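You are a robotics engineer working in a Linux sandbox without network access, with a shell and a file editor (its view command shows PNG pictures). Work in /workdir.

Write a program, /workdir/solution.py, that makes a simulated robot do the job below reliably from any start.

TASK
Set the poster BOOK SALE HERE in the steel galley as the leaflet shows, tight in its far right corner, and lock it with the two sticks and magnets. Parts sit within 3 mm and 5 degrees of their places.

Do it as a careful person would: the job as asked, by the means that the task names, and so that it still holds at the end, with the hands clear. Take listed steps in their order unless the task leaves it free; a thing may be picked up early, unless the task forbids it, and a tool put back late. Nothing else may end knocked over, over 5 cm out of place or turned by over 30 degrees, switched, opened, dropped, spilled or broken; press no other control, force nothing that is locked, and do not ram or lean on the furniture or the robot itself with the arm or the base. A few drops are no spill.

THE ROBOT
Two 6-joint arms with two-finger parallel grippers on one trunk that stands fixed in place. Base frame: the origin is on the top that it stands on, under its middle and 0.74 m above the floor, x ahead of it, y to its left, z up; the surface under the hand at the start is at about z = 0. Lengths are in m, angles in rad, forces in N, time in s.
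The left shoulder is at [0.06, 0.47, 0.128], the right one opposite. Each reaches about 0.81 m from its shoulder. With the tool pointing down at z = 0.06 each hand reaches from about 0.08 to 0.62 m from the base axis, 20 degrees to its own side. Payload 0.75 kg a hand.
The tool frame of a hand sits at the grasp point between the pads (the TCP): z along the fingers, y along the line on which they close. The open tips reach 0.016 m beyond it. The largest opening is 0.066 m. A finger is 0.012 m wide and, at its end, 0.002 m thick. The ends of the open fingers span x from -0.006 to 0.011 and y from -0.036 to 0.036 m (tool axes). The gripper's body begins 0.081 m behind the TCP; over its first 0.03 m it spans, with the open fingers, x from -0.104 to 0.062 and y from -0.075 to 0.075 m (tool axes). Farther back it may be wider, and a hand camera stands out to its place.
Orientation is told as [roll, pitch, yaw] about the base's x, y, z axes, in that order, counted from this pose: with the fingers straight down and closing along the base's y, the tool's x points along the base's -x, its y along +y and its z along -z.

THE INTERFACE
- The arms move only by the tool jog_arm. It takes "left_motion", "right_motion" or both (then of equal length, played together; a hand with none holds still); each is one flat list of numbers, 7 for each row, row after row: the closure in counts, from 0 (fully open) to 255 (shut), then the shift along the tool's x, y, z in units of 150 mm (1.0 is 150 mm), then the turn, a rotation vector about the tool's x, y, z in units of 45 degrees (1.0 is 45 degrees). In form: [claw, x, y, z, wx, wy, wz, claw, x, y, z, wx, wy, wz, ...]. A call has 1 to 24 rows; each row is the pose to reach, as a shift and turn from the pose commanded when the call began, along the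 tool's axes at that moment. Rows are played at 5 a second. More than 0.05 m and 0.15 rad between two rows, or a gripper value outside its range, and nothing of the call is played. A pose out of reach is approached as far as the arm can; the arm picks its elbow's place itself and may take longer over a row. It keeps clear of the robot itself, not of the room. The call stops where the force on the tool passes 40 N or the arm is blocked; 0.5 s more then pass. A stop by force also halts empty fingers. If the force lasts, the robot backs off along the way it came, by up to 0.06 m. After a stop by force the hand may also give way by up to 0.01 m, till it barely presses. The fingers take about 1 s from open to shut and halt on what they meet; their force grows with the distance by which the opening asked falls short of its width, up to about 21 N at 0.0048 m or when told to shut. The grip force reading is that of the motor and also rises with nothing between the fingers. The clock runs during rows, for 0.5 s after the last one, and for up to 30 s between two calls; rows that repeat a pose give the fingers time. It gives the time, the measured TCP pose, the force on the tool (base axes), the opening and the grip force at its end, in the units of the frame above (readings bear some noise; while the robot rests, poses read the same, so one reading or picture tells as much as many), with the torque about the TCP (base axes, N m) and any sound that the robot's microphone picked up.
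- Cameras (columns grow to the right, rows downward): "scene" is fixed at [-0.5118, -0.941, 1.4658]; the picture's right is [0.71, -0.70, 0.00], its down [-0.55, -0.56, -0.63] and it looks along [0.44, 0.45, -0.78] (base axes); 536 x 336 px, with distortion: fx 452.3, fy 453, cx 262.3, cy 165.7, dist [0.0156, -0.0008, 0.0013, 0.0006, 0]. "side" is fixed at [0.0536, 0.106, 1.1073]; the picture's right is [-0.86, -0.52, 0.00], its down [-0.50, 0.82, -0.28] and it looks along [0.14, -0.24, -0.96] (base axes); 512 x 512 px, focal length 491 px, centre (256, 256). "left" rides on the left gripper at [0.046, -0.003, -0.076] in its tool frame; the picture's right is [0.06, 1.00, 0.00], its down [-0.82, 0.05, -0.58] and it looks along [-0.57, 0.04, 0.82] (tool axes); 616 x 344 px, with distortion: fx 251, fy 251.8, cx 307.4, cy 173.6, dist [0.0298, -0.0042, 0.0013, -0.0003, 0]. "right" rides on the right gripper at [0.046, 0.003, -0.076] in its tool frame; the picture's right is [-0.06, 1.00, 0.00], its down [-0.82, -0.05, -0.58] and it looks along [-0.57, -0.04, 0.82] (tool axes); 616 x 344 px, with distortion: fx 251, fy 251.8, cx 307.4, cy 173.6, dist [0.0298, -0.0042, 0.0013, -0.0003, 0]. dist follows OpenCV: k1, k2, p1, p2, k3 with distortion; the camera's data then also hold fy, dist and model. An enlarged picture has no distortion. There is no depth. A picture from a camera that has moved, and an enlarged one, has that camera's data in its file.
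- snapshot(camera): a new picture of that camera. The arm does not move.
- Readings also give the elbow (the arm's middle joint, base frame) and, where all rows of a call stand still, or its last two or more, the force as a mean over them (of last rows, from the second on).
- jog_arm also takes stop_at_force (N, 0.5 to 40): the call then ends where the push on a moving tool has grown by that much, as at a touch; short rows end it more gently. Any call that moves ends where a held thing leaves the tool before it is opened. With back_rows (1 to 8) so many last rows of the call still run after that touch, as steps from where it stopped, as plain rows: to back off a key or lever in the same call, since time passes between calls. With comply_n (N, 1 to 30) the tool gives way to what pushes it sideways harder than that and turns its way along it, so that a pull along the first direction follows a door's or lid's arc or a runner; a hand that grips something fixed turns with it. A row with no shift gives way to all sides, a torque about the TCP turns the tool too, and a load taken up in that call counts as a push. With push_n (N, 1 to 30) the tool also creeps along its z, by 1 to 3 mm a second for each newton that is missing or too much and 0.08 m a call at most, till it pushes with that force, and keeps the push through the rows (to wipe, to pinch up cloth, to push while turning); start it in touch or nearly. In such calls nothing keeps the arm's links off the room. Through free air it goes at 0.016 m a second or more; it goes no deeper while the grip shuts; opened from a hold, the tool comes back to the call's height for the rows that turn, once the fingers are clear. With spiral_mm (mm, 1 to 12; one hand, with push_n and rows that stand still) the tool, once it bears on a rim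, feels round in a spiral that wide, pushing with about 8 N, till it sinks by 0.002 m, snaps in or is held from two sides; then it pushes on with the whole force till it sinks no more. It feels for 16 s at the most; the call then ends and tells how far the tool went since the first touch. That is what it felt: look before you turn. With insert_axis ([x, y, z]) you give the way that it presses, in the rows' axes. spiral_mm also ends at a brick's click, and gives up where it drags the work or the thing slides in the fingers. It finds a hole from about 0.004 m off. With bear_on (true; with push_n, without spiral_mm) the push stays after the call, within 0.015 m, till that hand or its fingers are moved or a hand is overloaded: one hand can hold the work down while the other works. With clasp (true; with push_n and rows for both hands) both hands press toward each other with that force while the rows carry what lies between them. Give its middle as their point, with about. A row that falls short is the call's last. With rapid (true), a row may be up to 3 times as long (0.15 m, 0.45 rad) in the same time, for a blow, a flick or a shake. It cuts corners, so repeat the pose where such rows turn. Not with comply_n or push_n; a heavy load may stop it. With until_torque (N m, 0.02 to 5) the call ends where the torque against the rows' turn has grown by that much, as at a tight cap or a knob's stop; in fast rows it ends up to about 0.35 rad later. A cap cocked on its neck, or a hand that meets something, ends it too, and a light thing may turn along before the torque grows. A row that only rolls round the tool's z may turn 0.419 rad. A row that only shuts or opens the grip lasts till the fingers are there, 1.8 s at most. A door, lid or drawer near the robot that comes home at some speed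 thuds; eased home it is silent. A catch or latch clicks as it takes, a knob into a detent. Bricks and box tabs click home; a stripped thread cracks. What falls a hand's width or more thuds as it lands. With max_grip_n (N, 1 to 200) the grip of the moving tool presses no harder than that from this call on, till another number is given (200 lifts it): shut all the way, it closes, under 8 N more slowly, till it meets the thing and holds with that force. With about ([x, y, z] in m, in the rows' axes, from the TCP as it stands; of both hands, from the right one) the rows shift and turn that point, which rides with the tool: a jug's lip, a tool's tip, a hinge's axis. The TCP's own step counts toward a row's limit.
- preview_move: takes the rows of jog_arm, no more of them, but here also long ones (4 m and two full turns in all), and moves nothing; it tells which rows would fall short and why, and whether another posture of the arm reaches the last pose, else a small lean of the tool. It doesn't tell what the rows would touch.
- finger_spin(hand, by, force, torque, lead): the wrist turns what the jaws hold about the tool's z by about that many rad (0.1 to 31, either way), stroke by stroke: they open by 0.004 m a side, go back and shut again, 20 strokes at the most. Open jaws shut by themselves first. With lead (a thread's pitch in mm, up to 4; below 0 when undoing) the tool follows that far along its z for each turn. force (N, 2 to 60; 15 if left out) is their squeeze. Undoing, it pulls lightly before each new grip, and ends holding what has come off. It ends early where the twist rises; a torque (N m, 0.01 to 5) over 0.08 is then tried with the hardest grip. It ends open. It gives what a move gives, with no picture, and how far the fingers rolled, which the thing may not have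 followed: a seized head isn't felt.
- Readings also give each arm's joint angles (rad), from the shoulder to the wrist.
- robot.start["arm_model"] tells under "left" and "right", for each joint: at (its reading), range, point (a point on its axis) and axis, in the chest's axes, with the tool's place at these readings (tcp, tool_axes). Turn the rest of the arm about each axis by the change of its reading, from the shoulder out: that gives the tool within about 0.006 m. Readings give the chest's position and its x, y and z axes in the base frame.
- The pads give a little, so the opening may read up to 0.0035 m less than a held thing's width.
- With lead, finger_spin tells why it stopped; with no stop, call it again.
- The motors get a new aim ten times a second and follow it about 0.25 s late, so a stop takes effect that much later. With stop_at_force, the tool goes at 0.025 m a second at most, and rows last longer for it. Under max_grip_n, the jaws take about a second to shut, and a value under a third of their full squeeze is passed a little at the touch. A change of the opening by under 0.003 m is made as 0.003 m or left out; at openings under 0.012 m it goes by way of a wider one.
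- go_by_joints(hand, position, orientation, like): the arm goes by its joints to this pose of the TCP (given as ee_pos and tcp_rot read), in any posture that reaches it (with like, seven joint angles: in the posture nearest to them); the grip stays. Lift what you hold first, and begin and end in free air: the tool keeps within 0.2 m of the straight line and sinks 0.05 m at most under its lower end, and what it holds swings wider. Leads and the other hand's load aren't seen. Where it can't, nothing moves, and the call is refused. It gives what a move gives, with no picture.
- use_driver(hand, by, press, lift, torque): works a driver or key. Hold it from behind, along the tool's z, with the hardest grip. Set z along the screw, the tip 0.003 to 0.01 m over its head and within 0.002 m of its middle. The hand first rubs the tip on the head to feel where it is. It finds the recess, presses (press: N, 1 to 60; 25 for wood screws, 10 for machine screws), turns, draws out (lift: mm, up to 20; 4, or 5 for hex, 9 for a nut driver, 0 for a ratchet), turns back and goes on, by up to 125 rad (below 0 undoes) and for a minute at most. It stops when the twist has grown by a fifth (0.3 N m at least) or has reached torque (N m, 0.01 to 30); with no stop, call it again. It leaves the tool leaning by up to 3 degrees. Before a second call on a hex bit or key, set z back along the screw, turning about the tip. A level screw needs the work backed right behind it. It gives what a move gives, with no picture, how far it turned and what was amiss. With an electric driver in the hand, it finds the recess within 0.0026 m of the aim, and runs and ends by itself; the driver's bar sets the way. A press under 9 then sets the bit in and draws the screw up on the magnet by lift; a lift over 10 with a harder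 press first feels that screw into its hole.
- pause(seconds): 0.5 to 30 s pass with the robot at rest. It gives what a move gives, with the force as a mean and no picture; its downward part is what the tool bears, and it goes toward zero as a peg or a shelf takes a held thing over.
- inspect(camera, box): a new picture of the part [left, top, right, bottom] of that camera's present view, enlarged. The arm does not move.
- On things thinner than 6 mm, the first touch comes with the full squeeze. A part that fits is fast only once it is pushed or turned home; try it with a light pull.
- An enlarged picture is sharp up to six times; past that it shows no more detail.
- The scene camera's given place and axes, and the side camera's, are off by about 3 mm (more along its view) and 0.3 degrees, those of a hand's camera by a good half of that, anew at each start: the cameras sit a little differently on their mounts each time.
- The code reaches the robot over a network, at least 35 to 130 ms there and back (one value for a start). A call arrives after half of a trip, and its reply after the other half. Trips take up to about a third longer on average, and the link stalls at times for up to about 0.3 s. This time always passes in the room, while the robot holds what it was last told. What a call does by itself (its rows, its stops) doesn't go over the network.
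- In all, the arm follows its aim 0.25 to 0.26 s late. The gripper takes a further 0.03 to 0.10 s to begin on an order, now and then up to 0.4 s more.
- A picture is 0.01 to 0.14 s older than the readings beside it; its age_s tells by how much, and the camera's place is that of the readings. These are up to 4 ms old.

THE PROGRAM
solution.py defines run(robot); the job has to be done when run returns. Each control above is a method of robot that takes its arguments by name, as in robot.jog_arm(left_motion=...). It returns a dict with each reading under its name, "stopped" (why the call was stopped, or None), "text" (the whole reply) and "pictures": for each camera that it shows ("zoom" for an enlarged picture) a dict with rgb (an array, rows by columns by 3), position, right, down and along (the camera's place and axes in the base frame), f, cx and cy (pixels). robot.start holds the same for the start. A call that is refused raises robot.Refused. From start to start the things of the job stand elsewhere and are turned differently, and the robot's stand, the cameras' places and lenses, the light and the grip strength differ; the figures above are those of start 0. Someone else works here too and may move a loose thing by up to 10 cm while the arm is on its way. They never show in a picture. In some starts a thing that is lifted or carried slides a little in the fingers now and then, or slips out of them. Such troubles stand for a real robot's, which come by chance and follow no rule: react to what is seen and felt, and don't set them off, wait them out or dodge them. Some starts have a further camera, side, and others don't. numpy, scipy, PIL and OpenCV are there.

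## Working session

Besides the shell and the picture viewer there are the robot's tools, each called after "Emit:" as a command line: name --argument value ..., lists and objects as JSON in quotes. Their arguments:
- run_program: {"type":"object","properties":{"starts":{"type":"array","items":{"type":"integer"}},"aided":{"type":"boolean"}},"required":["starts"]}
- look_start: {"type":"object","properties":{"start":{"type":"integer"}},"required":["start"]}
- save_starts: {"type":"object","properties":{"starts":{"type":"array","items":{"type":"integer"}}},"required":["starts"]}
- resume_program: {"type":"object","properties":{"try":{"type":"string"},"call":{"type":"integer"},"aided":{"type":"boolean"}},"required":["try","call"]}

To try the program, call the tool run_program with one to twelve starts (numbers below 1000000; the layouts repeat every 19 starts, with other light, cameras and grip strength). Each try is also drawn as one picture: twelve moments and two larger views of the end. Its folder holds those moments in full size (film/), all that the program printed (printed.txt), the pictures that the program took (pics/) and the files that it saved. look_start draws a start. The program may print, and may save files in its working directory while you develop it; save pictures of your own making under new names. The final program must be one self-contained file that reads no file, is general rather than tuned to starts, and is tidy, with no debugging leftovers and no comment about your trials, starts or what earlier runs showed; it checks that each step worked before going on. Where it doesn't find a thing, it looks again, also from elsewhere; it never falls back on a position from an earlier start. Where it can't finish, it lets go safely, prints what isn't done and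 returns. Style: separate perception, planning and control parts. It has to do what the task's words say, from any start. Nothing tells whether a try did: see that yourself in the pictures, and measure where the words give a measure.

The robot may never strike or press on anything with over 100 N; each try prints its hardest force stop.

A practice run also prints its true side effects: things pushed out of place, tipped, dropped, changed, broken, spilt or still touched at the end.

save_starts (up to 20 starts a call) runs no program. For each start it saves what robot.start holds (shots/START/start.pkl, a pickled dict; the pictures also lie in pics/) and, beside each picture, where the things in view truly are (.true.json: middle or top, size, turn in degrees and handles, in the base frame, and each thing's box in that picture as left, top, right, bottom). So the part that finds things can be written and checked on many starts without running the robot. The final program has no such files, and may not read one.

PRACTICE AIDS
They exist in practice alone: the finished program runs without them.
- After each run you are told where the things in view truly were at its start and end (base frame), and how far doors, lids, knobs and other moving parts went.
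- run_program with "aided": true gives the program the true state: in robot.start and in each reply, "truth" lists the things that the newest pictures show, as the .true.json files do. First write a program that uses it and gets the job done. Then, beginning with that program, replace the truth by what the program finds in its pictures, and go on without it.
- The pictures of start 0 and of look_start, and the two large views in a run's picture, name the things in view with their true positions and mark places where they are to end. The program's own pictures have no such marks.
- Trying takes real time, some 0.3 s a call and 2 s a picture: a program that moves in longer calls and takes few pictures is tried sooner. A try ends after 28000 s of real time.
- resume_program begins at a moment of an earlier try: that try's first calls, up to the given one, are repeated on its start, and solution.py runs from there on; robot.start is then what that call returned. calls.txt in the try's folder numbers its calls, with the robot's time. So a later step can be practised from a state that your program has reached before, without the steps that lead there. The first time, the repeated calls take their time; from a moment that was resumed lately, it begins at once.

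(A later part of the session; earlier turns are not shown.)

Emit:
run_program --starts '[74,75,73,72,38,60,68,65,57,44,41,50]' --aided true

```text
start 74: the program ran to its end; ended at 1814 s after 1091 calls; force stops 1, the hardest at 40 N; side effects: none; picture: runs/018_start74/film.png
truly, at the start (base frame, m): letter b block middle [0.174, -0.334, 0.012], turned -10.0 degrees; letter o block middle [0.166, 0.363, 0.012], turned 101.0 degrees; letter o block middle [0.388, -0.348, 0.021], turned -88.0 degrees; letter k block middle [0.175, 0.21, 0.012], turned 53.0 degrees; thin spacing strip middle [0.517, 0.138, 0.016], turned -35.0 degrees; letter s block middle [0.255, -0.254, 0.021], turned -90.0 degrees; letter a block middle [0.333, 0.393, 0.019], turned -52.0 degrees; letter l block middle [0.367, 0.276, 0.021], turned -32.0 degrees; letter e block middle [0.186, 0.128, 0.016], turned -106.0 degrees; thin spacing strip middle [0.494, -0.015, 0.017], turned 72.0 degrees; letter h block middle [0.387, 0.111, 0.021], turned -84.0 degrees; letter e block middle [0.254, -0.397, 0.021], turned -38.0 degrees; letter r block middle [0.175, -0.19, 0.012], turned 115.0 degrees; letter e block middle [0.443, -0.401, 0.021], turned -7.0 degrees; long side stick middle [0.405, -0.245, 0.017], turned -90.0 degrees; short foot stick middle [0.481, -0.157, 0.017], turned 75.0 degrees
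truly, at the end (base frame, m): letter b block middle [0.418, -0.117, 0.025], turned -90.0 degrees; letter o block middle [0.418, -0.057, 0.025], turned -90.0 degrees; letter o block middle [0.418, -0.087, 0.025], turned -90.0 degrees; letter k block middle [0.418, -0.027, 0.025], turned -90.0 degrees; thin spacing strip middle [0.343, -0.072, 0.021], turned -90.0 degrees; letter s block middle [0.368, -0.117, 0.025], turned -90.0 degrees; letter a block middle [0.368, -0.087, 0.025], turned -90.0 degrees; letter l block middle [0.368, -0.057, 0.025], turned -90.0 degrees; letter e block middle [0.318, -0.028, 0.025], turned -90.0 degrees; thin spacing strip middle [0.393, -0.072, 0.021], turned 90.0 degrees; letter h block middle [0.318, -0.118, 0.025], turned -90.0 degrees; letter e block middle [0.318, -0.088, 0.025], turned -90.0 degrees; letter r block middle [0.318, -0.058, 0.025], turned -90.0 degrees; letter e block middle [0.368, -0.027, 0.025], turned -90.0 degrees; long side stick middle [0.369, -0.002, 0.021], turned 0.0 degrees; short foot stick middle [0.287, -0.074, 0.021], turned 90.0 degrees
Setback: stopped in row 1 (left hand): the force on the tool passed its limit at 40 N (the readings are from after the stop); the commanded pose is now the measured one
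The poster is set and locked.
wall 3266 cpu 104 calls 960 pics 224 MB 160

start 75: the program ran to its end; ended at 1919 s after 1119 calls; force stops 0; side effects: none; picture: runs/018_start75/film.png
truly, at the start (base frame, m): letter b block middle [0.168, -0.315, 0.012], turned -111.0 degrees; letter o block middle [0.277, 0.348, 0.021], turned -8.0 degrees; letter o block middle [0.358, -0.267, 0.021], turned 107.0 degrees; letter k block middle [0.056, 0.092, 0.012], turned 118.0 degrees; thin spacing strip middle [0.405, 0.165, 0.017], turned -90.0 degrees; letter s block middle [0.192, -0.235, 0.012], turned -6.0 degrees; letter a block middle [0.488, 0.001, 0.021], turned 139.0 degrees; letter l block middle [0.495, 0.293, 0.021], turned -162.0 degrees; letter e block middle [0.182, 0.02, 0.012], turned 146.0 degrees; thin spacing strip middle [0.499, 0.155, 0.017], turned 62.0 degrees; letter h block middle [0.333, 0.121, 0.021], turned -86.0 degrees; letter e block middle [0.132, -0.08, 0.012], turned 50.0 degrees; letter r block middle [0.255, -0.191, 0.021], turned -88.0 degrees; letter e block middle [0.395, -0.365, 0.021], turned 37.0 degrees; long side stick middle [0.405, -0.245, 0.017], turned -90.0 degrees; short foot stick middle [0.48, -0.339, 0.017], turned -69.0 degrees
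truly, at the end (base frame, m): letter b block middle [0.418, -0.118, 0.025], turned -90.0 degrees; letter o block middle [0.418, -0.058, 0.025], turned 90.0 degrees; letter o block middle [0.418, -0.088, 0.025], turned -90.0 degrees; letter k block middle [0.418, -0.028, 0.025], turned -90.0 degrees; thin spacing strip middle [0.393, -0.073, 0.021], turned -90.0 degrees; letter s block middle [0.368, -0.118, 0.025], turned -90.0 degrees; letter a block middle [0.368, -0.088, 0.025], turned -90.0 degrees; letter l block middle [0.368, -0.058, 0.025], turned -90.0 degrees; letter e block middle [0.318, -0.088, 0.025], turned -90.0 degrees; thin spacing strip middle [0.343, -0.073, 0.021], turned 90.0 degrees; letter h block middle [0.318, -0.118, 0.025], turned -90.0 degrees; letter e block middle [0.368, -0.028, 0.025], turned -90.0 degrees; letter r block middle [0.318, -0.058, 0.025], turned -90.0 degrees; letter e block middle [0.318, -0.028, 0.025], turned -90.0 degrees; long side stick middle [0.369, -0.003, 0.021], turned -180.0 degrees; short foot stick middle [0.287, -0.073, 0.021], turned -90.0 degrees
Setback: stopped in row 6 (right hand): the held thing left the tool; the commanded pose is now the measured one
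Setback: stopped in row 5 (left hand): the held thing left the tool; the commanded pose is now the measured one
The poster is set and locked.
wall 3533 cpu 119 calls 967 pics 222 MB 159

start 73: the program ran to its end; ended at 1759 s after 1068 calls; force stops 0; side effects: none; picture: runs/018_start73/film.png
truly, at the start (base frame, m): letter b block middle [0.175, -0.393, 0.012], turned 140.0 degrees; letter o block middle [0.169, 0.299, 0.012], turned 78.0 degrees; letter o block middle [0.441, -0.403, 0.021], turned 88.0 degrees; letter k block middle [0.238, 0.14, 0.021], turned 177.0 degrees; thin spacing strip middle [0.511, 0.272, 0.017], turned -160.0 degrees; letter s block middle [0.266, -0.347, 0.021], turned -97.0 degrees; letter a block middle [0.486, -0.036, 0.021], turned 76.0 degrees; letter l block middle [0.356, 0.086, 0.021], turned 3.0 degrees; letter e block middle [0.173, 0.086, 0.012], turned -83.0 degrees; thin spacing strip middle [0.481, 0.101, 0.017], turned -100.0 degrees; letter h block middle [0.391, 0.33, 0.021], turned 12.0 degrees; letter e block middle [0.188, -0.116, 0.016], turned -155.0 degrees; letter r block middle [0.179, -0.296, 0.012], turned 175.0 degrees; letter e block middle [0.362, -0.526, 0.017], turned -23.0 degrees; long side stick middle [0.425, -0.297, 0.017], turned -92.0 degrees; short foot stick middle [0.487, -0.267, 0.017], turned 74.0 degrees
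truly, at the end (base frame, m): letter b block middle [0.418, -0.168, 0.025], turned -90.0 degrees; letter o block middle [0.418, -0.108, 0.025], turned 90.0 degrees; letter o block middle [0.418, -0.138, 0.025], turned 90.0 degrees; letter k block middle [0.418, -0.077, 0.025], turned -90.0 degrees; thin spacing strip middle [0.343, -0.123, 0.021], turned 90.0 degrees; letter s block middle [0.368, -0.168, 0.025], turned -90.0 degrees; letter a block middle [0.368, -0.138, 0.025], turned -90.0 degrees; letter l block middle [0.368, -0.108, 0.025], turned -90.0 degrees; letter e block middle [0.317, -0.077, 0.025], turned -90.0 degrees; thin spacing strip middle [0.393, -0.123, 0.021], turned -90.0 degrees; letter h block middle [0.318, -0.168, 0.025], turned -90.0 degrees; letter e block middle [0.368, -0.078, 0.025], turned -90.0 degrees; letter r block middle [0.318, -0.107, 0.025], turned -90.0 degrees; letter e block middle [0.318, -0.138, 0.025], turned -90.0 degrees; long side stick middle [0.369, -0.052, 0.021], turned 0.0 degrees; short foot stick middle [0.287, -0.122, 0.021], turned 90.0 degrees
Setback: stopped in row 14 (right hand): the held thing left the tool; the commanded pose is now the measured one
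Setback: stopped in row 6 (right hand): the held thing left the tool; the commanded pose is now the measured one
The poster is set and locked.
wall 3267 cpu 107 calls 942 pics 223 MB 160

start 72: the program ran to its end; ended at 1562 s after 964 calls; force stops 0; side effects: none; picture: runs/018_start72/film.png
truly, at the start (base frame, m): letter b block middle [0.25, -0.344, 0.021], turned -170.0 degrees; letter o block middle [0.14, 0.097, 0.012], turned 113.0 degrees; letter o block middle [0.331, -0.35, 0.021], turned 130.0 degrees; letter k block middle [0.171, 0.261, 0.012], turned -140.0 degrees; thin spacing strip middle [0.37, 0.309, 0.017], turned -179.0 degrees; letter s block middle [0.237, -0.275, 0.021], turned 106.0 degrees; letter a block middle [0.333, 0.269, 0.021], turned 4.0 degrees; letter l block middle [0.5, 0.104, 0.021], turned -12.0 degrees; letter e block middle [0.255, 0.121, 0.021], turned -92.0 degrees; thin spacing strip middle [0.514, 0.201, 0.016], turned -147.0 degrees; letter h block middle [0.293, 0.197, 0.021], turned -100.0 degrees; letter e block middle [0.167, -0.351, 0.012], turned -32.0 degrees; letter r block middle [0.194, -0.189, 0.017], turned 154.0 degrees; letter e block middle [0.392, -0.468, 0.017], turned -178.0 degrees; long side stick middle [0.405, -0.245, 0.017], turned -90.0 degrees; short foot stick middle [0.458, -0.274, 0.017], turned 79.0 degrees
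truly, at the end (base frame, m): letter b block middle [0.418, -0.115, 0.025], turned -90.0 degrees; letter o block middle [0.418, -0.055, 0.025], turned 90.0 degrees; letter o block middle [0.418, -0.085, 0.025], turned -90.0 degrees; letter k block middle [0.418, -0.025, 0.025], turned -90.0 degrees; thin spacing strip middle [0.343, -0.07, 0.021], turned 90.0 degrees; letter s block middle [0.368, -0.115, 0.025], turned -90.0 degrees; letter a block middle [0.368, -0.085, 0.025], turned -90.0 degrees; letter l block middle [0.368, -0.055, 0.025], turned -90.0 degrees; letter e block middle [0.318, -0.085, 0.025], turned -90.0 degrees; thin spacing strip middle [0.393, -0.07, 0.021], turned 90.0 degrees; letter h block middle [0.318, -0.115, 0.025], turned -90.0 degrees; letter e block middle [0.317, -0.025, 0.025], turned -90.0 degrees; letter r block middle [0.318, -0.055, 0.025], turned -90.0 degrees; letter e block middle [0.367, -0.025, 0.025], turned -90.0 degrees; long side stick middle [0.369, 0.0, 0.021], turned 0.0 degrees; short foot stick middle [0.287, -0.07, 0.021], turned 90.0 degrees
The poster is set and locked.
wall 2792 cpu 96 calls 852 pics 204 MB 159

start 38: the program ran to its end; ended at 1938 s after 1167 calls; force stops 0; side effects: none; picture: runs/018_start38/film.png
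truly, at the start (base frame, m): letter b block middle [0.214, -0.514, 0.018], turned -48.0 degrees; letter o block middle [0.165, 0.277, 0.012], turned -160.0 degrees; letter o block middle [0.486, -0.431, 0.021], turned 97.0 degrees; letter k block middle [0.255, 0.134, 0.021], turned -93.0 degrees; thin spacing strip middle [0.492, 0.001, 0.017], turned -72.0 degrees; letter s block middle [0.17, -0.23, 0.012], turned 46.0 degrees; letter a block middle [0.397, 0.342, 0.019], turned -168.0 degrees; letter l block middle [0.316, 0.163, 0.021], turned -116.0 degrees; letter e block middle [0.176, 0.031, 0.012], turned -133.0 degrees; thin spacing strip middle [0.449, 0.177, 0.017], turned -172.0 degrees; letter h block middle [0.496, 0.228, 0.021], turned 149.0 degrees; letter e block middle [0.229, -0.432, 0.021], turned -124.0 degrees; letter r block middle [0.236, -0.23, 0.021], turned 49.0 degrees; letter e block middle [0.379, -0.514, 0.018], turned 84.0 degrees; long side stick middle [0.405, -0.295, 0.017], turned -90.0 degrees; short foot stick middle [0.492, -0.257, 0.017], turned -89.0 degrees
truly, at the end (base frame, m): letter b block middle [0.416, -0.172, 0.025], turned -90.0 degrees; letter o block middle [0.416, -0.112, 0.025], turned 90.0 degrees; letter o block middle [0.416, -0.142, 0.025], turned 90.0 degrees; letter k block middle [0.416, -0.082, 0.025], turned -90.0 degrees; thin spacing strip middle [0.341, -0.127, 0.021], turned -90.0 degrees; letter s block middle [0.366, -0.172, 0.025], turned -90.0 degrees; letter a block middle [0.366, -0.142, 0.025], turned -90.0 degrees; letter l block middle [0.366, -0.112, 0.025], turned -90.0 degrees; letter e block middle [0.316, -0.142, 0.025], turned -90.0 degrees; thin spacing strip middle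 [0.391, -0.127, 0.021], turned -90.0 degrees; letter h block middle [0.316, -0.172, 0.025], turned -90.0 degrees; letter e block middle [0.316, -0.082, 0.025], turned -90.0 degrees; letter r block middle [0.316, -0.112, 0.025], turned -90.0 degrees; letter e block middle [0.366, -0.082, 0.025], turned -90.0 degrees; long side stick middle [0.366, -0.057, 0.021], turned 0.0 degrees; short foot stick middle [0.285, -0.127, 0.021], turned -90.0 degrees
The poster is set and locked.
wall 3548 cpu 127 calls 1040 pics 249 MB 159

start 60: the program ran to its end; ended at 1894 s after 1150 calls; force stops 0; side effects: none; picture: runs/018_start60/film.png
truly, at the start (base frame, m): letter b block middle [0.218, -0.307, 0.021], turned 18.0 degrees; letter o block middle [0.217, 0.395, 0.017], turned 93.0 degrees; letter o block middle [0.312, -0.283, 0.021], turned 89.0 degrees; letter k block middle [0.146, -0.087, 0.012], turned 52.0 degrees; thin spacing strip middle [0.481, 0.02, 0.017], turned 79.0 degrees; letter s block middle [0.255, -0.254, 0.021], turned -90.0 degrees; letter a block middle [0.322, 0.347, 0.021], turned -167.0 degrees; letter l block middle [0.386, 0.342, 0.021], turned -170.0 degrees; letter e block middle [0.282, 0.113, 0.021], turned -21.0 degrees; thin spacing strip middle [0.505, 0.344, 0.017], turned -51.0 degrees; letter h block middle [0.5, 0.124, 0.021], turned 88.0 degrees; letter e block middle [0.127, -0.191, 0.012], turned 172.0 degrees; letter r block middle [0.218, -0.193, 0.021], turned 19.0 degrees; letter e block middle [0.346, -0.35, 0.021], turned -79.0 degrees; long side stick middle [0.385, -0.219, 0.017], turned -93.0 degrees; short foot stick middle [0.468, -0.334, 0.017], turned -101.0 degrees
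truly, at the end (base frame, m): letter b block middle [0.418, -0.121, 0.025], turned -90.0 degrees; letter o block middle [0.417, -0.061, 0.025], turned -90.0 degrees; letter o block middle [0.418, -0.091, 0.025], turned 90.0 degrees; letter k block middle [0.417, -0.031, 0.025], turned -90.0 degrees; thin spacing strip middle [0.342, -0.076, 0.021], turned 90.0 degrees; letter s block middle [0.368, -0.121, 0.025], turned -90.0 degrees; letter a block middle [0.368, -0.091, 0.025], turned -90.0 degrees; letter l block middle [0.367, -0.061, 0.025], turned -90.0 degrees; letter e block middle [0.317, -0.031, 0.025], turned -90.0 degrees; thin spacing strip middle [0.392, -0.076, 0.021], turned -90.0 degrees; letter h block middle [0.318, -0.121, 0.025], turned -90.0 degrees; letter e block middle [0.367, -0.031, 0.025], turned -90.0 degrees; letter r block middle [0.317, -0.061, 0.025], turned -90.0 degrees; letter e block middle [0.318, -0.091, 0.025], turned -90.0 degrees; long side stick middle [0.368, -0.006, 0.021], turned 0.0 degrees; short foot stick middle [0.287, -0.077, 0.021], turned -90.0 degrees
Setback: stopped in row 6 (left hand): the held thing left the tool; the commanded pose is now the measured one
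The poster is set and locked.
wall 3497 cpu 120 calls 1015 pics 228 MB 158

start 68: the program ran to its end; ended at 1651 s after 992 calls; force stops 1, the hardest at 40 N; side effects: none; picture: runs/018_start68/film.png
truly, at the start (base frame, m): letter b block middle [0.223, -0.34, 0.021], turned -124.0 degrees; letter o block middle [0.268, 0.389, 0.021], turned 178.0 degrees; letter o block middle [0.306, -0.258, 0.021], turned 0.0 degrees; letter k block middle [0.196, 0.336, 0.017], turned -7.0 degrees; thin spacing strip middle [0.31, 0.405, 0.017], turned -86.0 degrees; letter s block middle [0.18, -0.128, 0.012], turned 2.0 degrees; letter a block middle [0.494, 0.163, 0.021], turned -81.0 degrees; letter l block middle [0.367, 0.378, 0.021], turned 153.0 degrees; letter e block middle [0.229, 0.154, 0.021], turned -66.0 degrees; thin spacing strip middle [0.518, 0.084, 0.016], turned -25.0 degrees; letter h block middle [0.503, 0.31, 0.021], turned -115.0 degrees; letter e block middle [0.222, -0.414, 0.018], turned -140.0 degrees; letter r block middle [0.241, -0.207, 0.021], turned -36.0 degrees; letter e block middle [0.447, -0.369, 0.021], turned -9.0 degrees; long side stick middle [0.405, -0.195, 0.017], turned -90.0 degrees; short foot stick middle [0.46, -0.195, 0.017], turned -90.0 degrees
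truly, at the end (base frame, m): letter b block middle [0.418, -0.067, 0.025], turned -90.0 degrees; letter o block middle [0.418, -0.007, 0.025], turned -90.0 degrees; letter o block middle [0.418, -0.037, 0.025], turned 90.0 degrees; letter k block middle [0.419, 0.023, 0.025], turned -90.0 degrees; thin spacing strip middle [0.393, -0.022, 0.021], turned 90.0 degrees; letter s block middle [0.368, -0.067, 0.025], turned -90.0 degrees; letter a block middle [0.368, -0.037, 0.025], turned -90.0 degrees; letter l block middle [0.368, -0.007, 0.025], turned -90.0 degrees; letter e block middle [0.369, 0.023, 0.025], turned -90.0 degrees; thin spacing strip middle [0.343, -0.022, 0.021], turned -90.0 degrees; letter h block middle [0.318, -0.067, 0.025], turned -90.0 degrees; letter e block middle [0.318, 0.023, 0.025], turned -90.0 degrees; letter r block middle [0.318, -0.007, 0.025], turned -90.0 degrees; letter e block middle [0.318, -0.037, 0.025], turned -90.0 degrees; long side stick middle [0.369, 0.048, 0.021], turned 0.0 degrees; short foot stick middle [0.287, -0.022, 0.021], turned -90.0 degrees
Setback: stopped in row 6 (left hand): the held thing left the tool; the commanded pose is now the measured one
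Setback: stopped in row 6 (left hand): the force on the tool passed its limit at 40 N (the readings are from after the stop); the commanded pose is now the measured one
The poster is set and locked.
wall 2949 cpu 90 calls 895 pics 192 MB 159

start 65: the program ran to its end; ended at 1814 s after 1085 calls; force stops 0; side effects: none; picture: runs/018_start65/film.png
truly, at the start (base frame, m): letter b block middle [0.169, -0.297, 0.012], turned 39.0 degrees; letter o block middle [0.222, 0.458, 0.021], turned -6.0 degrees; letter o block middle [0.333, -0.154, 0.021], turned -88.0 degrees; letter k block middle [0.286, 0.269, 0.021], turned 138.0 degrees; thin spacing strip middle [0.521, 0.213, 0.008], turned -89.0 degrees; letter s block middle [0.255, -0.154, 0.021], turned -90.0 degrees; letter a block middle [0.386, 0.404, 0.021], turned 71.0 degrees; letter l block middle [0.423, 0.225, 0.021], turned 151.0 degrees; letter e block middle [0.169, 0.128, 0.012], turned -143.0 degrees; thin spacing strip middle [0.379, 0.462, 0.017], turned -168.0 degrees; letter h block middle [0.493, 0.436, 0.021], turned 107.0 degrees; letter e block middle [0.228, -0.23, 0.021], turned -21.0 degrees; letter r block middle [0.172, -0.111, 0.012], turned 96.0 degrees; letter e block middle [0.333, -0.259, 0.021], turned 22.0 degrees; long side stick middle [0.405, -0.145, 0.017], turned -90.0 degrees; short foot stick middle [0.445, -0.121, 0.017], turned 86.0 degrees
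truly, at the end (base frame, m): letter b block middle [0.419, -0.015, 0.025], turned -90.0 degrees; letter o block middle [0.419, 0.015, 0.025], turned 90.0 degrees; letter o block middle [0.419, 0.045, 0.025], turned 90.0 degrees; letter k block middle [0.419, 0.075, 0.025], turned -90.0 degrees; thin spacing strip middle [0.344, 0.03, 0.021], turned -90.0 degrees; letter s block middle [0.369, -0.015, 0.025], turned -90.0 degrees; letter a block middle [0.369, 0.015, 0.025], turned -90.0 degrees; letter l block middle [0.369, 0.045, 0.025], turned -90.0 degrees; letter e block middle [0.369, 0.075, 0.025], turned -90.0 degrees; thin spacing strip middle [0.394, 0.03, 0.021], turned 90.0 degrees; letter h block middle [0.319, -0.015, 0.025], turned -90.0 degrees; letter e block middle [0.319, 0.075, 0.025], turned -90.0 degrees; letter r block middle [0.319, 0.045, 0.025], turned -90.0 degrees; letter e block middle [0.319, 0.015, 0.025], turned -90.0 degrees; long side stick middle [0.369, 0.1, 0.021], turned 0.0 degrees; short foot stick middle [0.288, 0.029, 0.021], turned 90.0 degrees
The poster is set and locked.
wall 3337 cpu 120 calls 956 pics 216 MB 159

start 57: the program ran to its end; ended at 1448 s after 916 calls; force stops 0; side effects: none; picture: runs/018_start57/film.png
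truly, at the start (base frame, m): letter b block middle [0.213, -0.514, 0.018], turned -48.0 degrees; letter o block middle [0.165, 0.277, 0.012], turned -160.0 degrees; letter o block middle [0.486, -0.431, 0.021], turned 97.0 degrees; letter k block middle [0.255, 0.134, 0.021], turned -93.0 degrees; thin spacing strip middle [0.492, 0.001, 0.017], turned -72.0 degrees; letter s block middle [0.17, -0.23, 0.012], turned 46.0 degrees; letter a block middle [0.397, 0.342, 0.019], turned -168.0 degrees; letter l block middle [0.316, 0.163, 0.021], turned -116.0 degrees; letter e block middle [0.176, 0.031, 0.012], turned -133.0 degrees; thin spacing strip middle [0.449, 0.177, 0.017], turned -172.0 degrees; letter h block middle [0.496, 0.228, 0.021], turned 149.0 degrees; letter e block middle [0.229, -0.432, 0.021], turned -124.0 degrees; letter r block middle [0.236, -0.23, 0.021], turned 49.0 degrees; letter e block middle [0.379, -0.514, 0.018], turned 84.0 degrees; long side stick middle [0.405, -0.295, 0.017], turned -90.0 degrees; short foot stick middle [0.492, -0.257, 0.017], turned -89.0 degrees
truly, at the end (base frame, m): letter b block middle [0.419, -0.167, 0.025], turned -90.0 degrees; letter o block middle [0.419, -0.107, 0.025], turned 90.0 degrees; letter o block middle [0.419, -0.137, 0.025], turned 90.0 degrees; letter k block middle [0.419, -0.077, 0.025], turned -90.0 degrees; thin spacing strip middle [0.344, -0.122, 0.021], turned -90.0 degrees; letter s block middle [0.369, -0.167, 0.025], turned -90.0 degrees; letter a block middle [0.369, -0.137, 0.025], turned -90.0 degrees; letter l block middle [0.369, -0.107, 0.025], turned -90.0 degrees; letter e block middle [0.369, -0.077, 0.025], turned -90.0 degrees; thin spacing strip middle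 [0.394, -0.122, 0.021], turned -90.0 degrees; letter h block middle [0.319, -0.167, 0.025], turned -90.0 degrees; letter e block middle [0.319, -0.077, 0.025], turned -90.0 degrees; letter r block middle [0.319, -0.107, 0.025], turned -90.0 degrees; letter e block middle [0.319, -0.137, 0.025], turned -90.0 degrees; long side stick middle [0.37, -0.052, 0.021], turned 0.0 degrees; short foot stick middle [0.288, -0.121, 0.021], turned -90.0 degrees
The poster is set and locked.
wall 2683 cpu 90 calls 827 pics 186 MB 160

start 44: the program ran to its end; ended at 1824 s after 1015 calls; force stops 1, the hardest at 40 N; side effects: none; picture: runs/018_start44/film.png
truly, at the start (base frame, m): letter b block middle [0.279, -0.43, 0.021], turned -35.0 degrees; letter o block middle [0.212, 0.175, 0.021], turned 12.0 degrees; letter o block middle [0.344, -0.405, 0.021], turned -26.0 degrees; letter k block middle [0.174, 0.384, 0.012], turned -65.0 degrees; thin spacing strip middle [0.355, 0.171, 0.017], turned 25.0 degrees; letter s block middle [0.236, -0.245, 0.021], turned 115.0 degrees; letter a block middle [0.304, 0.38, 0.021], turned 8.0 degrees; letter l block middle [0.385, 0.282, 0.021], turned -58.0 degrees; letter e block middle [0.173, 0.06, 0.012], turned -125.0 degrees; thin spacing strip middle [0.5, 0.11, 0.017], turned -5.0 degrees; letter h block middle [0.506, 0.163, 0.021], turned 110.0 degrees; letter e block middle [0.212, -0.382, 0.021], turned -176.0 degrees; letter r block middle [0.172, -0.25, 0.012], turned -116.0 degrees; letter e block middle [0.326, -0.277, 0.021], turned 84.0 degrees; long side stick middle [0.405, -0.245, 0.017], turned -90.0 degrees; short foot stick middle [0.453, -0.268, 0.017], turned 96.0 degrees
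truly, at the end (base frame, m): letter b block middle [0.418, -0.117, 0.025], turned -90.0 degrees; letter o block middle [0.417, -0.057, 0.025], turned 90.0 degrees; letter o block middle [0.418, -0.087, 0.025], turned -90.0 degrees; letter k block middle [0.417, -0.027, 0.025], turned -90.0 degrees; thin spacing strip middle [0.393, -0.072, 0.021], turned -90.0 degrees; letter s block middle [0.368, -0.117, 0.025], turned -90.0 degrees; letter a block middle [0.368, -0.087, 0.025], turned -90.0 degrees; letter l block middle [0.367, -0.057, 0.025], turned -90.0 degrees; letter e block middle [0.367, -0.027, 0.025], turned -90.0 degrees; thin spacing strip middle [0.343, -0.073, 0.021], turned -90.0 degrees; letter h block middle [0.318, -0.118, 0.025], turned -90.0 degrees; letter e block middle [0.318, -0.088, 0.025], turned -90.0 degrees; letter r block middle [0.317, -0.058, 0.025], turned -90.0 degrees; letter e block middle [0.317, -0.028, 0.025], turned -90.0 degrees; long side stick middle [0.368, -0.002, 0.021], turned 0.0 degrees; short foot stick middle [0.287, -0.072, 0.021], turned 90.0 degrees
Setback: stopped in row 1 (left hand): the force on the tool passed its limit at 40 N (the readings are from after the stop); the commanded pose is now the measured one
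Setback: stopped in row 5 (right hand): the held thing left the tool; the commanded pose is now the measured one
The poster is set and locked.
wall 3195 cpu 109 calls 923 pics 210 MB 159

start 41: the program ran to its end; ended at 1672 s after 1010 calls; force stops 0; side effects: none; picture: runs/018_start41/film.png
truly, at the start (base frame, m): letter b block middle [0.218, -0.307, 0.021], turned 18.0 degrees; letter o block middle [0.217, 0.395, 0.017], turned 93.0 degrees; letter o block middle [0.312, -0.283, 0.021], turned 89.0 degrees; letter k block middle [0.146, -0.087, 0.012], turned 52.0 degrees; thin spacing strip middle [0.481, 0.02, 0.017], turned 79.0 degrees; letter s block middle [0.255, -0.254, 0.021], turned -90.0 degrees; letter a block middle [0.322, 0.347, 0.021], turned -167.0 degrees; letter l block middle [0.386, 0.342, 0.021], turned -170.0 degrees; letter e block middle [0.282, 0.113, 0.021], turned -21.0 degrees; thin spacing strip middle [0.505, 0.344, 0.017], turned -51.0 degrees; letter h block middle [0.5, 0.124, 0.021], turned 88.0 degrees; letter e block middle [0.127, -0.191, 0.012], turned 172.0 degrees; letter r block middle [0.218, -0.193, 0.021], turned 19.0 degrees; letter e block middle [0.346, -0.35, 0.021], turned -79.0 degrees; long side stick middle [0.385, -0.219, 0.017], turned -93.0 degrees; short foot stick middle [0.468, -0.334, 0.017], turned -101.0 degrees
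truly, at the end (base frame, m): letter b block middle [0.418, -0.115, 0.025], turned -90.0 degrees; letter o block middle [0.418, -0.055, 0.025], turned -90.0 degrees; letter o block middle [0.418, -0.085, 0.025], turned 90.0 degrees; letter k block middle [0.418, -0.025, 0.025], turned -90.0 degrees; thin spacing strip middle [0.343, -0.071, 0.021], turned 90.0 degrees; letter s block middle [0.368, -0.116, 0.025], turned -90.0 degrees; letter a block middle [0.368, -0.086, 0.025], turned -90.0 degrees; letter l block middle [0.368, -0.056, 0.025], turned -90.0 degrees; letter e block middle [0.318, -0.026, 0.025], turned -90.0 degrees; thin spacing strip middle [0.393, -0.071, 0.021], turned -90.0 degrees; letter h block middle [0.318, -0.116, 0.025], turned -90.0 degrees; letter e block middle [0.368, -0.026, 0.025], turned -90.0 degrees; letter r block middle [0.318, -0.056, 0.025], turned -90.0 degrees; letter e block middle [0.318, -0.086, 0.025], turned -90.0 degrees; long side stick middle [0.367, -0.001, 0.021], turned 0.0 degrees; short foot stick middle [0.287, -0.071, 0.021], turned -90.0 degrees
Setback: stopped in row 6 (right hand): the held thing left the tool; the commanded pose is now the measured one
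Setback: stopped in row 4 (left hand): the held thing left the tool; the commanded pose is now the measured one
Setback: stopped in row 5 (left hand): the held thing left the tool; the commanded pose is now the measured one
Setback: something is in the hand's way
The poster is set and locked.
wall 2950 cpu 108 calls 914 pics 200 MB 160

start 50: the program ran to its end; ended at 1634 s after 929 calls; force stops 0; side effects: none; picture: runs/018_start50/film.png
truly, at the start (base frame, m): letter b block middle [0.226, -0.365, 0.018], turned 53.0 degrees; letter o block middle [0.262, 0.291, 0.021], turned -106.0 degrees; letter o block middle [0.289, -0.283, 0.021], turned -31.0 degrees; letter k block middle [0.165, 0.318, 0.012], turned 177.0 degrees; thin spacing strip middle [0.5, 0.286, 0.017], turned -108.0 degrees; letter s block middle [0.173, -0.089, 0.012], turned 102.0 degrees; letter a block middle [0.518, 0.131, 0.018], turned 157.0 degrees; letter l block middle [0.399, 0.472, 0.021], turned -116.0 degrees; letter e block middle [0.181, 0.212, 0.012], turned 62.0 degrees; thin spacing strip middle [0.45, 0.265, 0.017], turned -90.0 degrees; letter h block middle [0.4, 0.411, 0.021], turned 131.0 degrees; letter e block middle [0.166, 0.015, 0.012], turned 83.0 degrees; letter r block middle [0.234, -0.122, 0.021], turned 2.0 degrees; letter e block middle [0.371, -0.26, 0.021], turned -26.0 degrees; long side stick middle [0.405, -0.145, 0.017], turned -90.0 degrees; short foot stick middle [0.466, -0.26, 0.017], turned -64.0 degrees
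truly, at the end (base frame, m): letter b block middle [0.418, -0.017, 0.025], turned -90.0 degrees; letter o block middle [0.418, 0.013, 0.025], turned 90.0 degrees; letter o block middle [0.419, 0.043, 0.025], turned -90.0 degrees; letter k block middle [0.419, 0.073, 0.025], turned -90.0 degrees; thin spacing strip middle [0.343, 0.028, 0.021], turned 90.0 degrees; letter s block middle [0.368, -0.017, 0.025], turned -90.0 degrees; letter a block middle [0.368, 0.013, 0.025], turned -90.0 degrees; letter l block middle [0.368, 0.043, 0.025], turned -90.0 degrees; letter e block middle [0.318, 0.073, 0.025], turned -90.0 degrees; thin spacing strip middle [0.393, 0.028, 0.021], turned 90.0 degrees; letter h block middle [0.318, -0.017, 0.025], turned -90.0 degrees; letter e block middle [0.368, 0.073, 0.025], turned -90.0 degrees; letter r block middle [0.318, 0.043, 0.025], turned -90.0 degrees; letter e block middle [0.318, 0.013, 0.025], turned -90.0 degrees; long side stick middle [0.369, 0.098, 0.021], turned -180.0 degrees; short foot stick middle [0.287, 0.029, 0.021], turned -90.0 degrees
The poster is set and locked.
wall 2815 cpu 90 calls 842 pics 185 MB 158
```

```bash
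cd /workdir && cat > mj.py <<'E'
import glob,re,collections,sys,numpy as np
ev=collections.defaultdict(list)
for d in sorted(glob.glob('runs/%s*'%sys.argv[1])):
    for line in open(d+'/mag.txt'):
        m=re.match(r'\[(\d+) p(\d+)\] (LIFT \w|DOWN \w|\w+)',line); tag=m[3]
        ds=np.array([[int(v) for v in x] for x in re.findall(r'\((-?\d+), (-?\d+), (-?\d+)\)',line)]).reshape(-1,3)
        big=np.abs(ds).max() if len(ds) else 0
        ev[tag].append(big)
        if tag not in('before','hover') and (big>=2): print(d[-2:],line.strip()[:210])
for k,v in ev.items(): print(k,len(v),np.bincount(v))
E
python mj.py 018
```

```text
38 [619 p146] DOWN a right miss [-2.8 -0.6 -0.9] s(0, -1, 0) a(0, -1, 0) l(0, -1, 0) side(-2, -1, 0) foot(1, 1, 0)
38 [637 p149] DOWN a right miss [-2.9  3.1 -0.6] b(-1, -1, 0) o(-1, -1, 0) o(-1, -1, 0) k(-1, -2, 0) spac(-1, -2, 0) s(-1, -1, 0) a(-1, -1, 0) l(-1, -1, 0) e(-1, -2, 0) spac(-1, -2, 0) h(-1, -2, 0) e(-1, -2, 0) r(
38 [653 p152] DOWN a right miss [-5.2 -1.3 -2.8] b(-1, 0, 0) o(-1, 0, 0) o(-1, 0, 0) k(-1, 0, 0) spac(-1, 0, 0) s(-1, 0, 0) a(-1, 0, 0) l(-1, 0, 0) e(-1, 1, 0) spac(-1, 0, 0) h(-1, 1, 0) e(-1, 1, 0) r(-1, 1, 0) e(
38 [715 p164] slid spac(-1, 0, 0) a(-1, 0, 0) l(-1, 0, 0) spac(-1, 0, 0) e(-1, 0, 0) e(-1, 0, 0) side(-2, 0, 0) foot(-1, 0, 0)
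38 [769 p176] DOWN a right miss [-4.7 -0.2 -3.7] b(-1, -2, 0) o(-1, -2, 0) o(-1, -2, 0) k(-1, -2, 0) spac(-1, -1, 0) s(-1, -2, 0) a(-1, -2, 0) l(-1, -1, 0) e(-1, 0, 0) spac(-1, -1, 0) h(-1, -1, 0) e(-1, 0, 0) r(-1
38 [830 p189] slid spac(0, -1, 0) a(0, -1, 0) l(0, -1, 0) e(0, -2, 0) spac(0, -1, 0) h(0, -2, 0) e(0, -2, 0) r(0, -2, 0) e(0, -1, 0) side(-1, -2, 0)
41 [637 p144] LIFT C right o(0, 1, 0) o(0, 1, 0) k(0, 1, 0) spac(0, 1, 0) s(0, 1, 0) a(0, 1, 0) l(0, 1, 0) e(0, 1, 0) spac(0, 1, 0) h(0, 1, 0) e(0, 1, 0) r(0, 1, 0) e(0, 1, 0) side(0, 1, 0) foot(0, 3, 0)
41 [758 p163] slid e(2, 1, 0) h(1, 1, 0) e(0, 1, 0) r(2, 1, 0) e(1, 1, 0) side(2, 0, 0) foot(2, 0, 0)
44 [559 p133] DOWN b right miss [-1.2  1.4  4.3] b(0, 1, 0) o(0, 1, 0) o(0, 1, 0) k(0, 1, 0) spac(0, 1, 0) s(0, 1, 0) a(0, 1, 0) l(0, 1, 0) e(0, 1, 0) spac(0, 1, 0) h(0, 1, 0) e(0, 1, 0) r(0, 1, 0) e(0, 1, 0) side
44 [592 p138] DOWN a right miss [-1.9  0.9 -1.1] b(-1, 0, 0) o(-1, 1, 0) o(-1, 1, 0) k(-1, 1, 0) spac(-1, 1, 0) s(-1, 1, 0) a(-1, 1, 0) l(-1, 1, 0) e(-1, 1, 0) spac(-1, 0, 0) h(-1, 0, 0) e(-1, 0, 0) r(-1, 0, 0) e(
44 [673 p159] gripped b(-1, 0, 0) o(-1, 1, 0) o(-1, 1, 0) k(-1, 1, 0) spac(-1, 1, 0) s(-1, 0, 0) a(-1, 0, 0) l(-1, 0, 0) e(-1, 0, 0) spac(-1, 0, 0) h(-1, 0, 0) e(-1, 0, 0) r(-1, 0, 0) e(-1, 0, 0) side(-4, 1, 0) fo
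44 [679 p160] DOWN a right miss [-4.   0.6  1.2] o(0, -1, 0) o(0, -1, 0) k(0, -1, 0) spac(0, -1, 0) s(1, 0, 0) spac(1, 0, 0) h(1, 0, 0) e(1, 0, 0) r(1, 0, 0) e(1, 0, 0) foot(1, 2, 0)
44 [690 p162] gripped b(0, 1, 0) spac(0, 1, 0) s(0, 1, 0) a(0, 1, 0) spac(0, 1, 0) h(0, 1, 0) e(0, 1, 0) r(0, 1, 0) side(0, -1, 0) foot(-1, -2, 0)
44 [710 p165] gripped b(0, 1, 0) o(0, 1, 0) o(0, 1, 0) k(0, 1, 0) spac(0, 1, 0) s(0, 1, 0) a(0, 1, 0) l(0, 1, 0) e(0, 1, 0) spac(0, 1, 0) h(0, 1, 0) e(0, 1, 0) r(0, 1, 0) e(0, 2, 0) side(2, 2, 0) foot(0, 1, 0)
44 [717 p166] DOWN a right miss [-3.8 -0.6 -1.3] b(1, 0, 0) o(1, 0, 0) o(1, 0, 0) k(1, 0, 0) spac(1, 0, 0) s(1, 0, 0) a(1, 0, 0) l(1, 0, 0) e(1, 0, 0) spac(1, 0, 0) h(1, 0, 0) e(1, 0, 0) r(1, 1, 0) e(1, 0, 0) foot
44 [739 p170] gripped b(-1, -2, 0) o(0, -1, 0) o(-1, -1, 0) k(0, -1, 0) spac(0, -1, 0) s(0, -1, 0) a(-1, -1, 0) l(0, -1, 0) e(0, -1, 0) spac(-1, -1, 0) h(0, -1, 0) e(0, -1, 0) r(1, -1, 0) e(0, -1, 0) side(-2, 0, 0
44 [759 p173] LIFT C left b(0, 1, 0) k(-1, 0, 0) spac(0, -1, 0) s(0, -1, 0) a(0, -1, 0) l(-1, -1, 0) e(-1, -1, 0) spac(-1, -2, 0) h(0, -2, 0) e(-1, -2, 0) r(-1, -2, 0) e(-1, -2, 0) side(3, -1, 0) foot(-1, -4, 0)
44 [775 p176] gripped b(-1, 0, 0) o(-1, 0, 0) o(-1, 0, 0) k(-1, 0, 0) spac(-1, 0, 0) s(-1, 0, 0) a(-1, 0, 0) l(-1, 0, 0) e(-1, 0, 0) spac(-1, 0, 0) h(-1, -1, 0) e(-1, -1, 0) e(-1, 0, 0) side(-3, 0, 0) foot(0, 3, 0
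44 [862 p193] gripped b(-1, 0, 0) s(-1, 1, 0) a(0, 1, 0) l(0, 1, 0) e(0, 1, 0) spac(0, 1, 0) h(-1, 1, 0) e(0, 1, 0) r(0, 1, 0) e(-1, 1, 0) side(0, 1, 0) foot(-1, 2, 0)
57 [713 p159] LIFT C right spac(-1, 0, 0) l(-1, 0, 0) e(-1, 0, 0) h(0, 1, 0) e(-1, 0, 0) r(-1, 0, 0) e(-1, 0, 0) side(-3, 1, 0) foot(-1, 0, 0)
57 [734 p163] LIFT C right b(-1, 0, 0) o(-1, 0, 0) o(-1, 0, 0) spac(-1, 0, 0) s(-1, 0, 0) e(-1, 0, 0) h(-1, 0, 0) e(-1, 0, 0) r(-2, 0, 0) e(-1, 0, 0) side(-1, 0, 0) foot(-2, 0, 0)
57 [742 p165] DOWN a right miss [-2.6  0.5  3.8] b(1, 0, 0) o(1, 0, 0) o(1, 0, 0) k(1, 0, 0) spac(2, 0, 0) s(1, 0, 0) a(1, 0, 0) l(2, 0, 0) e(2, 0, 0) spac(1, 0, 0) h(2, 0, 0) e(3, 0, 0) r(3, 0, 0) e(2, 0, 0) foot
60 [635 p146] DOWN a right miss [-1.7 -0.4 -2.5] b(-1, 0, 0) o(-1, 1, 0) o(-1, 0, 0) k(-1, 1, 0) spac(-2, 3, 0) s(-2, 1, 0) a(-2, 1, 0) l(-2, 1, 0) e(-2, 4, 0) spac(-2, 1, 0) h(-2, 3, 0) e(-2, 1, 0) r(-2, 4, 0) e(
60 [636 p146] opened k(1, 0, 0) spac(0, -1, 0) s(1, 0, 0) a(1, 0, 0) l(1, 0, 0) e(-1, 0, 0) spac(1, 0, 0) r(-1, 0, 0) e(-1, -1, 0) foot(-2, 0, 0)
60 [688 p160] DOWN a right miss [-1.2 -0.6 -0.5] spac(1, 0, 0) e(2, 0, 0) h(1, 0, 0) e(1, 0, 0) r(2, 0, 0) e(1, 0, 0) foot(3, 0, 0)
60 [823 p188] DOWN a right miss [-1.3 -2.3 -3.7] b(-1, -3, 0) o(-1, -3, 0) o(-1, -3, 0) k(-1, -3, 0) spac(-1, -2, 0) s(-1, -2, 0) a(-1, -2, 0) l(-1, -2, 0) e(-1, -1, 0) spac(-1, -2, 0) h(-1, -2, 0) e(-1, -2, 0) r(
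60 [858 p194] LIFT C right b(1, 0, 0) o(1, 0, 0) s(1, 0, 0) a(1, 0, 0) h(1, 0, 0) e(1, 0, 0) side(1, 0, 0) foot(0, 3, 0)
65 [759 p174] DOWN a left miss [-3.3 -0.8 -3.5] b(0, 2, 0) o(0, 3, 0) o(0, 3, 0) k(0, 3, 0) spac(0, 4, 0) s(0, 4, 0) a(0, 4, 0) l(0, 4, 0) e(0, 4, 0) spac(0, 4, 0) h(0, 5, 0) e(0, 5, 0) r(0, 5, 0) e(0, 5, 0) side(
68 [801 p169] DOWN a right miss [-3.6  1.3  1.3] h(0, 1, 0) e(0, 1, 0) r(0, 1, 0) e(0, 1, 0) side(-1, 0, 0) foot(0, 2, 0)
68 [841 p179] slid b(0, -1, 0) o(0, -1, 0) o(0, -1, 0) k(0, -1, 0) spac(0, -1, 0) s(0, -1, 0) a(0, -1, 0) l(0, -1, 0) e(0, -1, 0) spac(0, -1, 0) h(0, -1, 0) e(0, -1, 0) r(0, -1, 0) e(0, -1, 0) side(0, -2, 0)
72 [698 p171] opened e(-1, 0, 0) foot(0, -3, 0)
72 [732 p177] LIFT C right e(1, 1, 0) side(0, 1, 0) foot(0, 2, 0)
72 [817 p194] gripped b(-1, 2, 0) o(-1, 3, 0) o(-1, 2, 0) k(-1, 3, 0) spac(0, 1, 0) s(0, 1, 0) a(0, 2, 0) l(-1, 2, 0) e(0, 1, 0) spac(-1, 2, 0) h(0, 1, 0) e(0, 1, 0) r(0, 1, 0) e(-1, 2, 0) side(0, 2, 0)
72 [823 p195] DOWN a left miss [ 0.1  0.8 -0. ] b(0, -1, 0) o(0, -2, 0) o(0, -1, 0) k(0, -2, 0) a(0, -1, 0) l(0, -1, 0) spac(0, -1, 0) e(-1, 0, 0) e(-1, -1, 0) side(0, -1, 0)
73 [633 p148] gripped b(-1, -2, 0) o(-1, -1, 0) o(-1, -2, 0) k(-1, -1, 0) spac(-1, 0, 0) s(-1, -2, 0) a(-1, -1, 0) l(-1, -1, 0) e(-1, 0, 0) spac(-1, -2, 0) h(-1, 0, 0) e(-1, -1, 0) r(-1, 0, 0) e(-1, 0, 0) side(-1,
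73 [911 p212] DOWN a right miss [-0.3  2.2  1.4] b(-1, -2, 0) o(-1, -2, 0) o(-1, -2, 0) k(-1, -1, 0) spac(-1, -1, 0) s(-1, -1, 0) a(-1, -1, 0) l(-1, -2, 0) e(-1, 0, 0) spac(-1, -2, 0) h(-1, -1, 0) e(0, -2, 0) e(0,
74 [620 p141] LIFT C right b(-1, -1, 0) o(-1, -1, 0) o(-1, -1, 0) k(-1, -1, 0) spac(-1, 0, 0) s(-1, -1, 0) a(-1, -1, 0) l(-1, -1, 0) e(-1, 1, 0) spac(-1, -1, 0) h(-1, 1, 0) e(-1, 1, 0) r(-1, 1, 0) e(-1, 0, 0) side
74 [644 p145] DOWN a left miss [ 0.7  3.6 -1. ] spac(0, -1, 0) e(0, -2, 0) h(0, -2, 0) e(0, -2, 0) r(0, -2, 0) e(0, -1, 0) side(0, -1, 0)
74 [737 p165] LIFT C left b(0, 2, 0) o(0, 4, 0) o(0, 3, 0) k(0, 4, 0) spac(0, 1, 0) s(0, 3, 0) a(0, 3, 0) l(0, 3, 0) e(0, 1, 0) spac(0, 3, 0) h(0, 1, 0) e(0, 1, 0) r(0, 1, 0) e(0, 3, 0) side(-4, 4, 0) foot(0, 2, 0
74 [742 p166] DOWN a left miss [1.  1.  6.6] o(0, -2, 0) o(0, -1, 0) k(0, -2, 0) spac(0, -1, 0) s(0, -2, 0) a(0, -2, 0) l(0, -2, 0) e(0, -1, 0) spac(0, -1, 0) h(0, -1, 0) e(0, -1, 0) r(0, -1, 0) e(0, -2, 0) side(1
74 [828 p188] gripped b(-1, 0, 0) o(-1, 0, 0) o(-1, 0, 0) k(-1, 0, 0) spac(-1, 0, 0) s(-1, 0, 0) a(-1, 0, 0) l(-1, 0, 0) e(-1, 0, 0) spac(-1, 0, 0) h(-1, 0, 0) e(-1, 0, 0) r(-1, 0, 0) e(-1, 0, 0) side(-2, 0, 0) fo
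74 [837 p189] opened spac(-1, 0, 0) s(-1, 0, 0) a(-1, 0, 0) l(-1, 0, 0) e(-2, 0, 0) spac(-1, 0, 0) h(-2, 0, 0) e(-2, 0, 0) r(-2, 0, 0) e(-1, 0, 0) side(-1, 0, 0) foot(-2, 0, 0)
74 [882 p203] LIFT A right o(1, 0, 0) spac(1, 0, 0) s(1, 0, 0) a(1, 0, 0) l(1, 0, 0) e(2, 0, 0) spac(1, 0, 0) h(2, 0, 0) e(2, 0, 0) r(2, 0, 0) foot(2, 0, 0)
75 [639 p150] LIFT C right b(-1, 0, 0) o(-1, 0, 0) o(-1, 0, 0) k(-1, 0, 0) spac(-1, 0, 0) s(-1, 0, 0) a(-1, 0, 0) l(-1, 0, 0) e(-1, 0, 0) spac(-1, 0, 0) h(-1, 0, 0) e(-1, 0, 0) r(-1, 0, 0) e(-1, 0, 0) side(-2, 0, 
75 [712 p166] gripped o(0, 1, 0) o(0, 1, 0) k(0, 1, 0) spac(0, 1, 0) s(0, 1, 0) a(0, 1, 0) l(0, 1, 0) e(0, 1, 0) spac(0, 1, 0) h(0, 1, 0) e(0, 1, 0) r(0, 1, 0) e(1, 1, 0) side(-3, 1, 0)
75 [721 p167] opened e(-1, 0, 0) e(-1, 0, 0) side(-3, 0, 0)
hover 168 [165   1   0   0   0   0   0   2]
low 168 [160   8]
DOWN a 82 [16 49  8  2  2  1  0  2  1  1]
opened 168 [117  47   2   2]
withdrawn 168 [164   4]
slid 86 [45 37  4]
DOWN b 86 [30 55  1]
before 153 [132   6   4   1   3   1   0   3   1   1   1]
gripped 150 [114  26   6   3   1]
LIFT B 40 [34  6]
LIFT A 53 [40 12  1]
LIFT C 51 [18 24  2  3  2  0  0  1  1]
```

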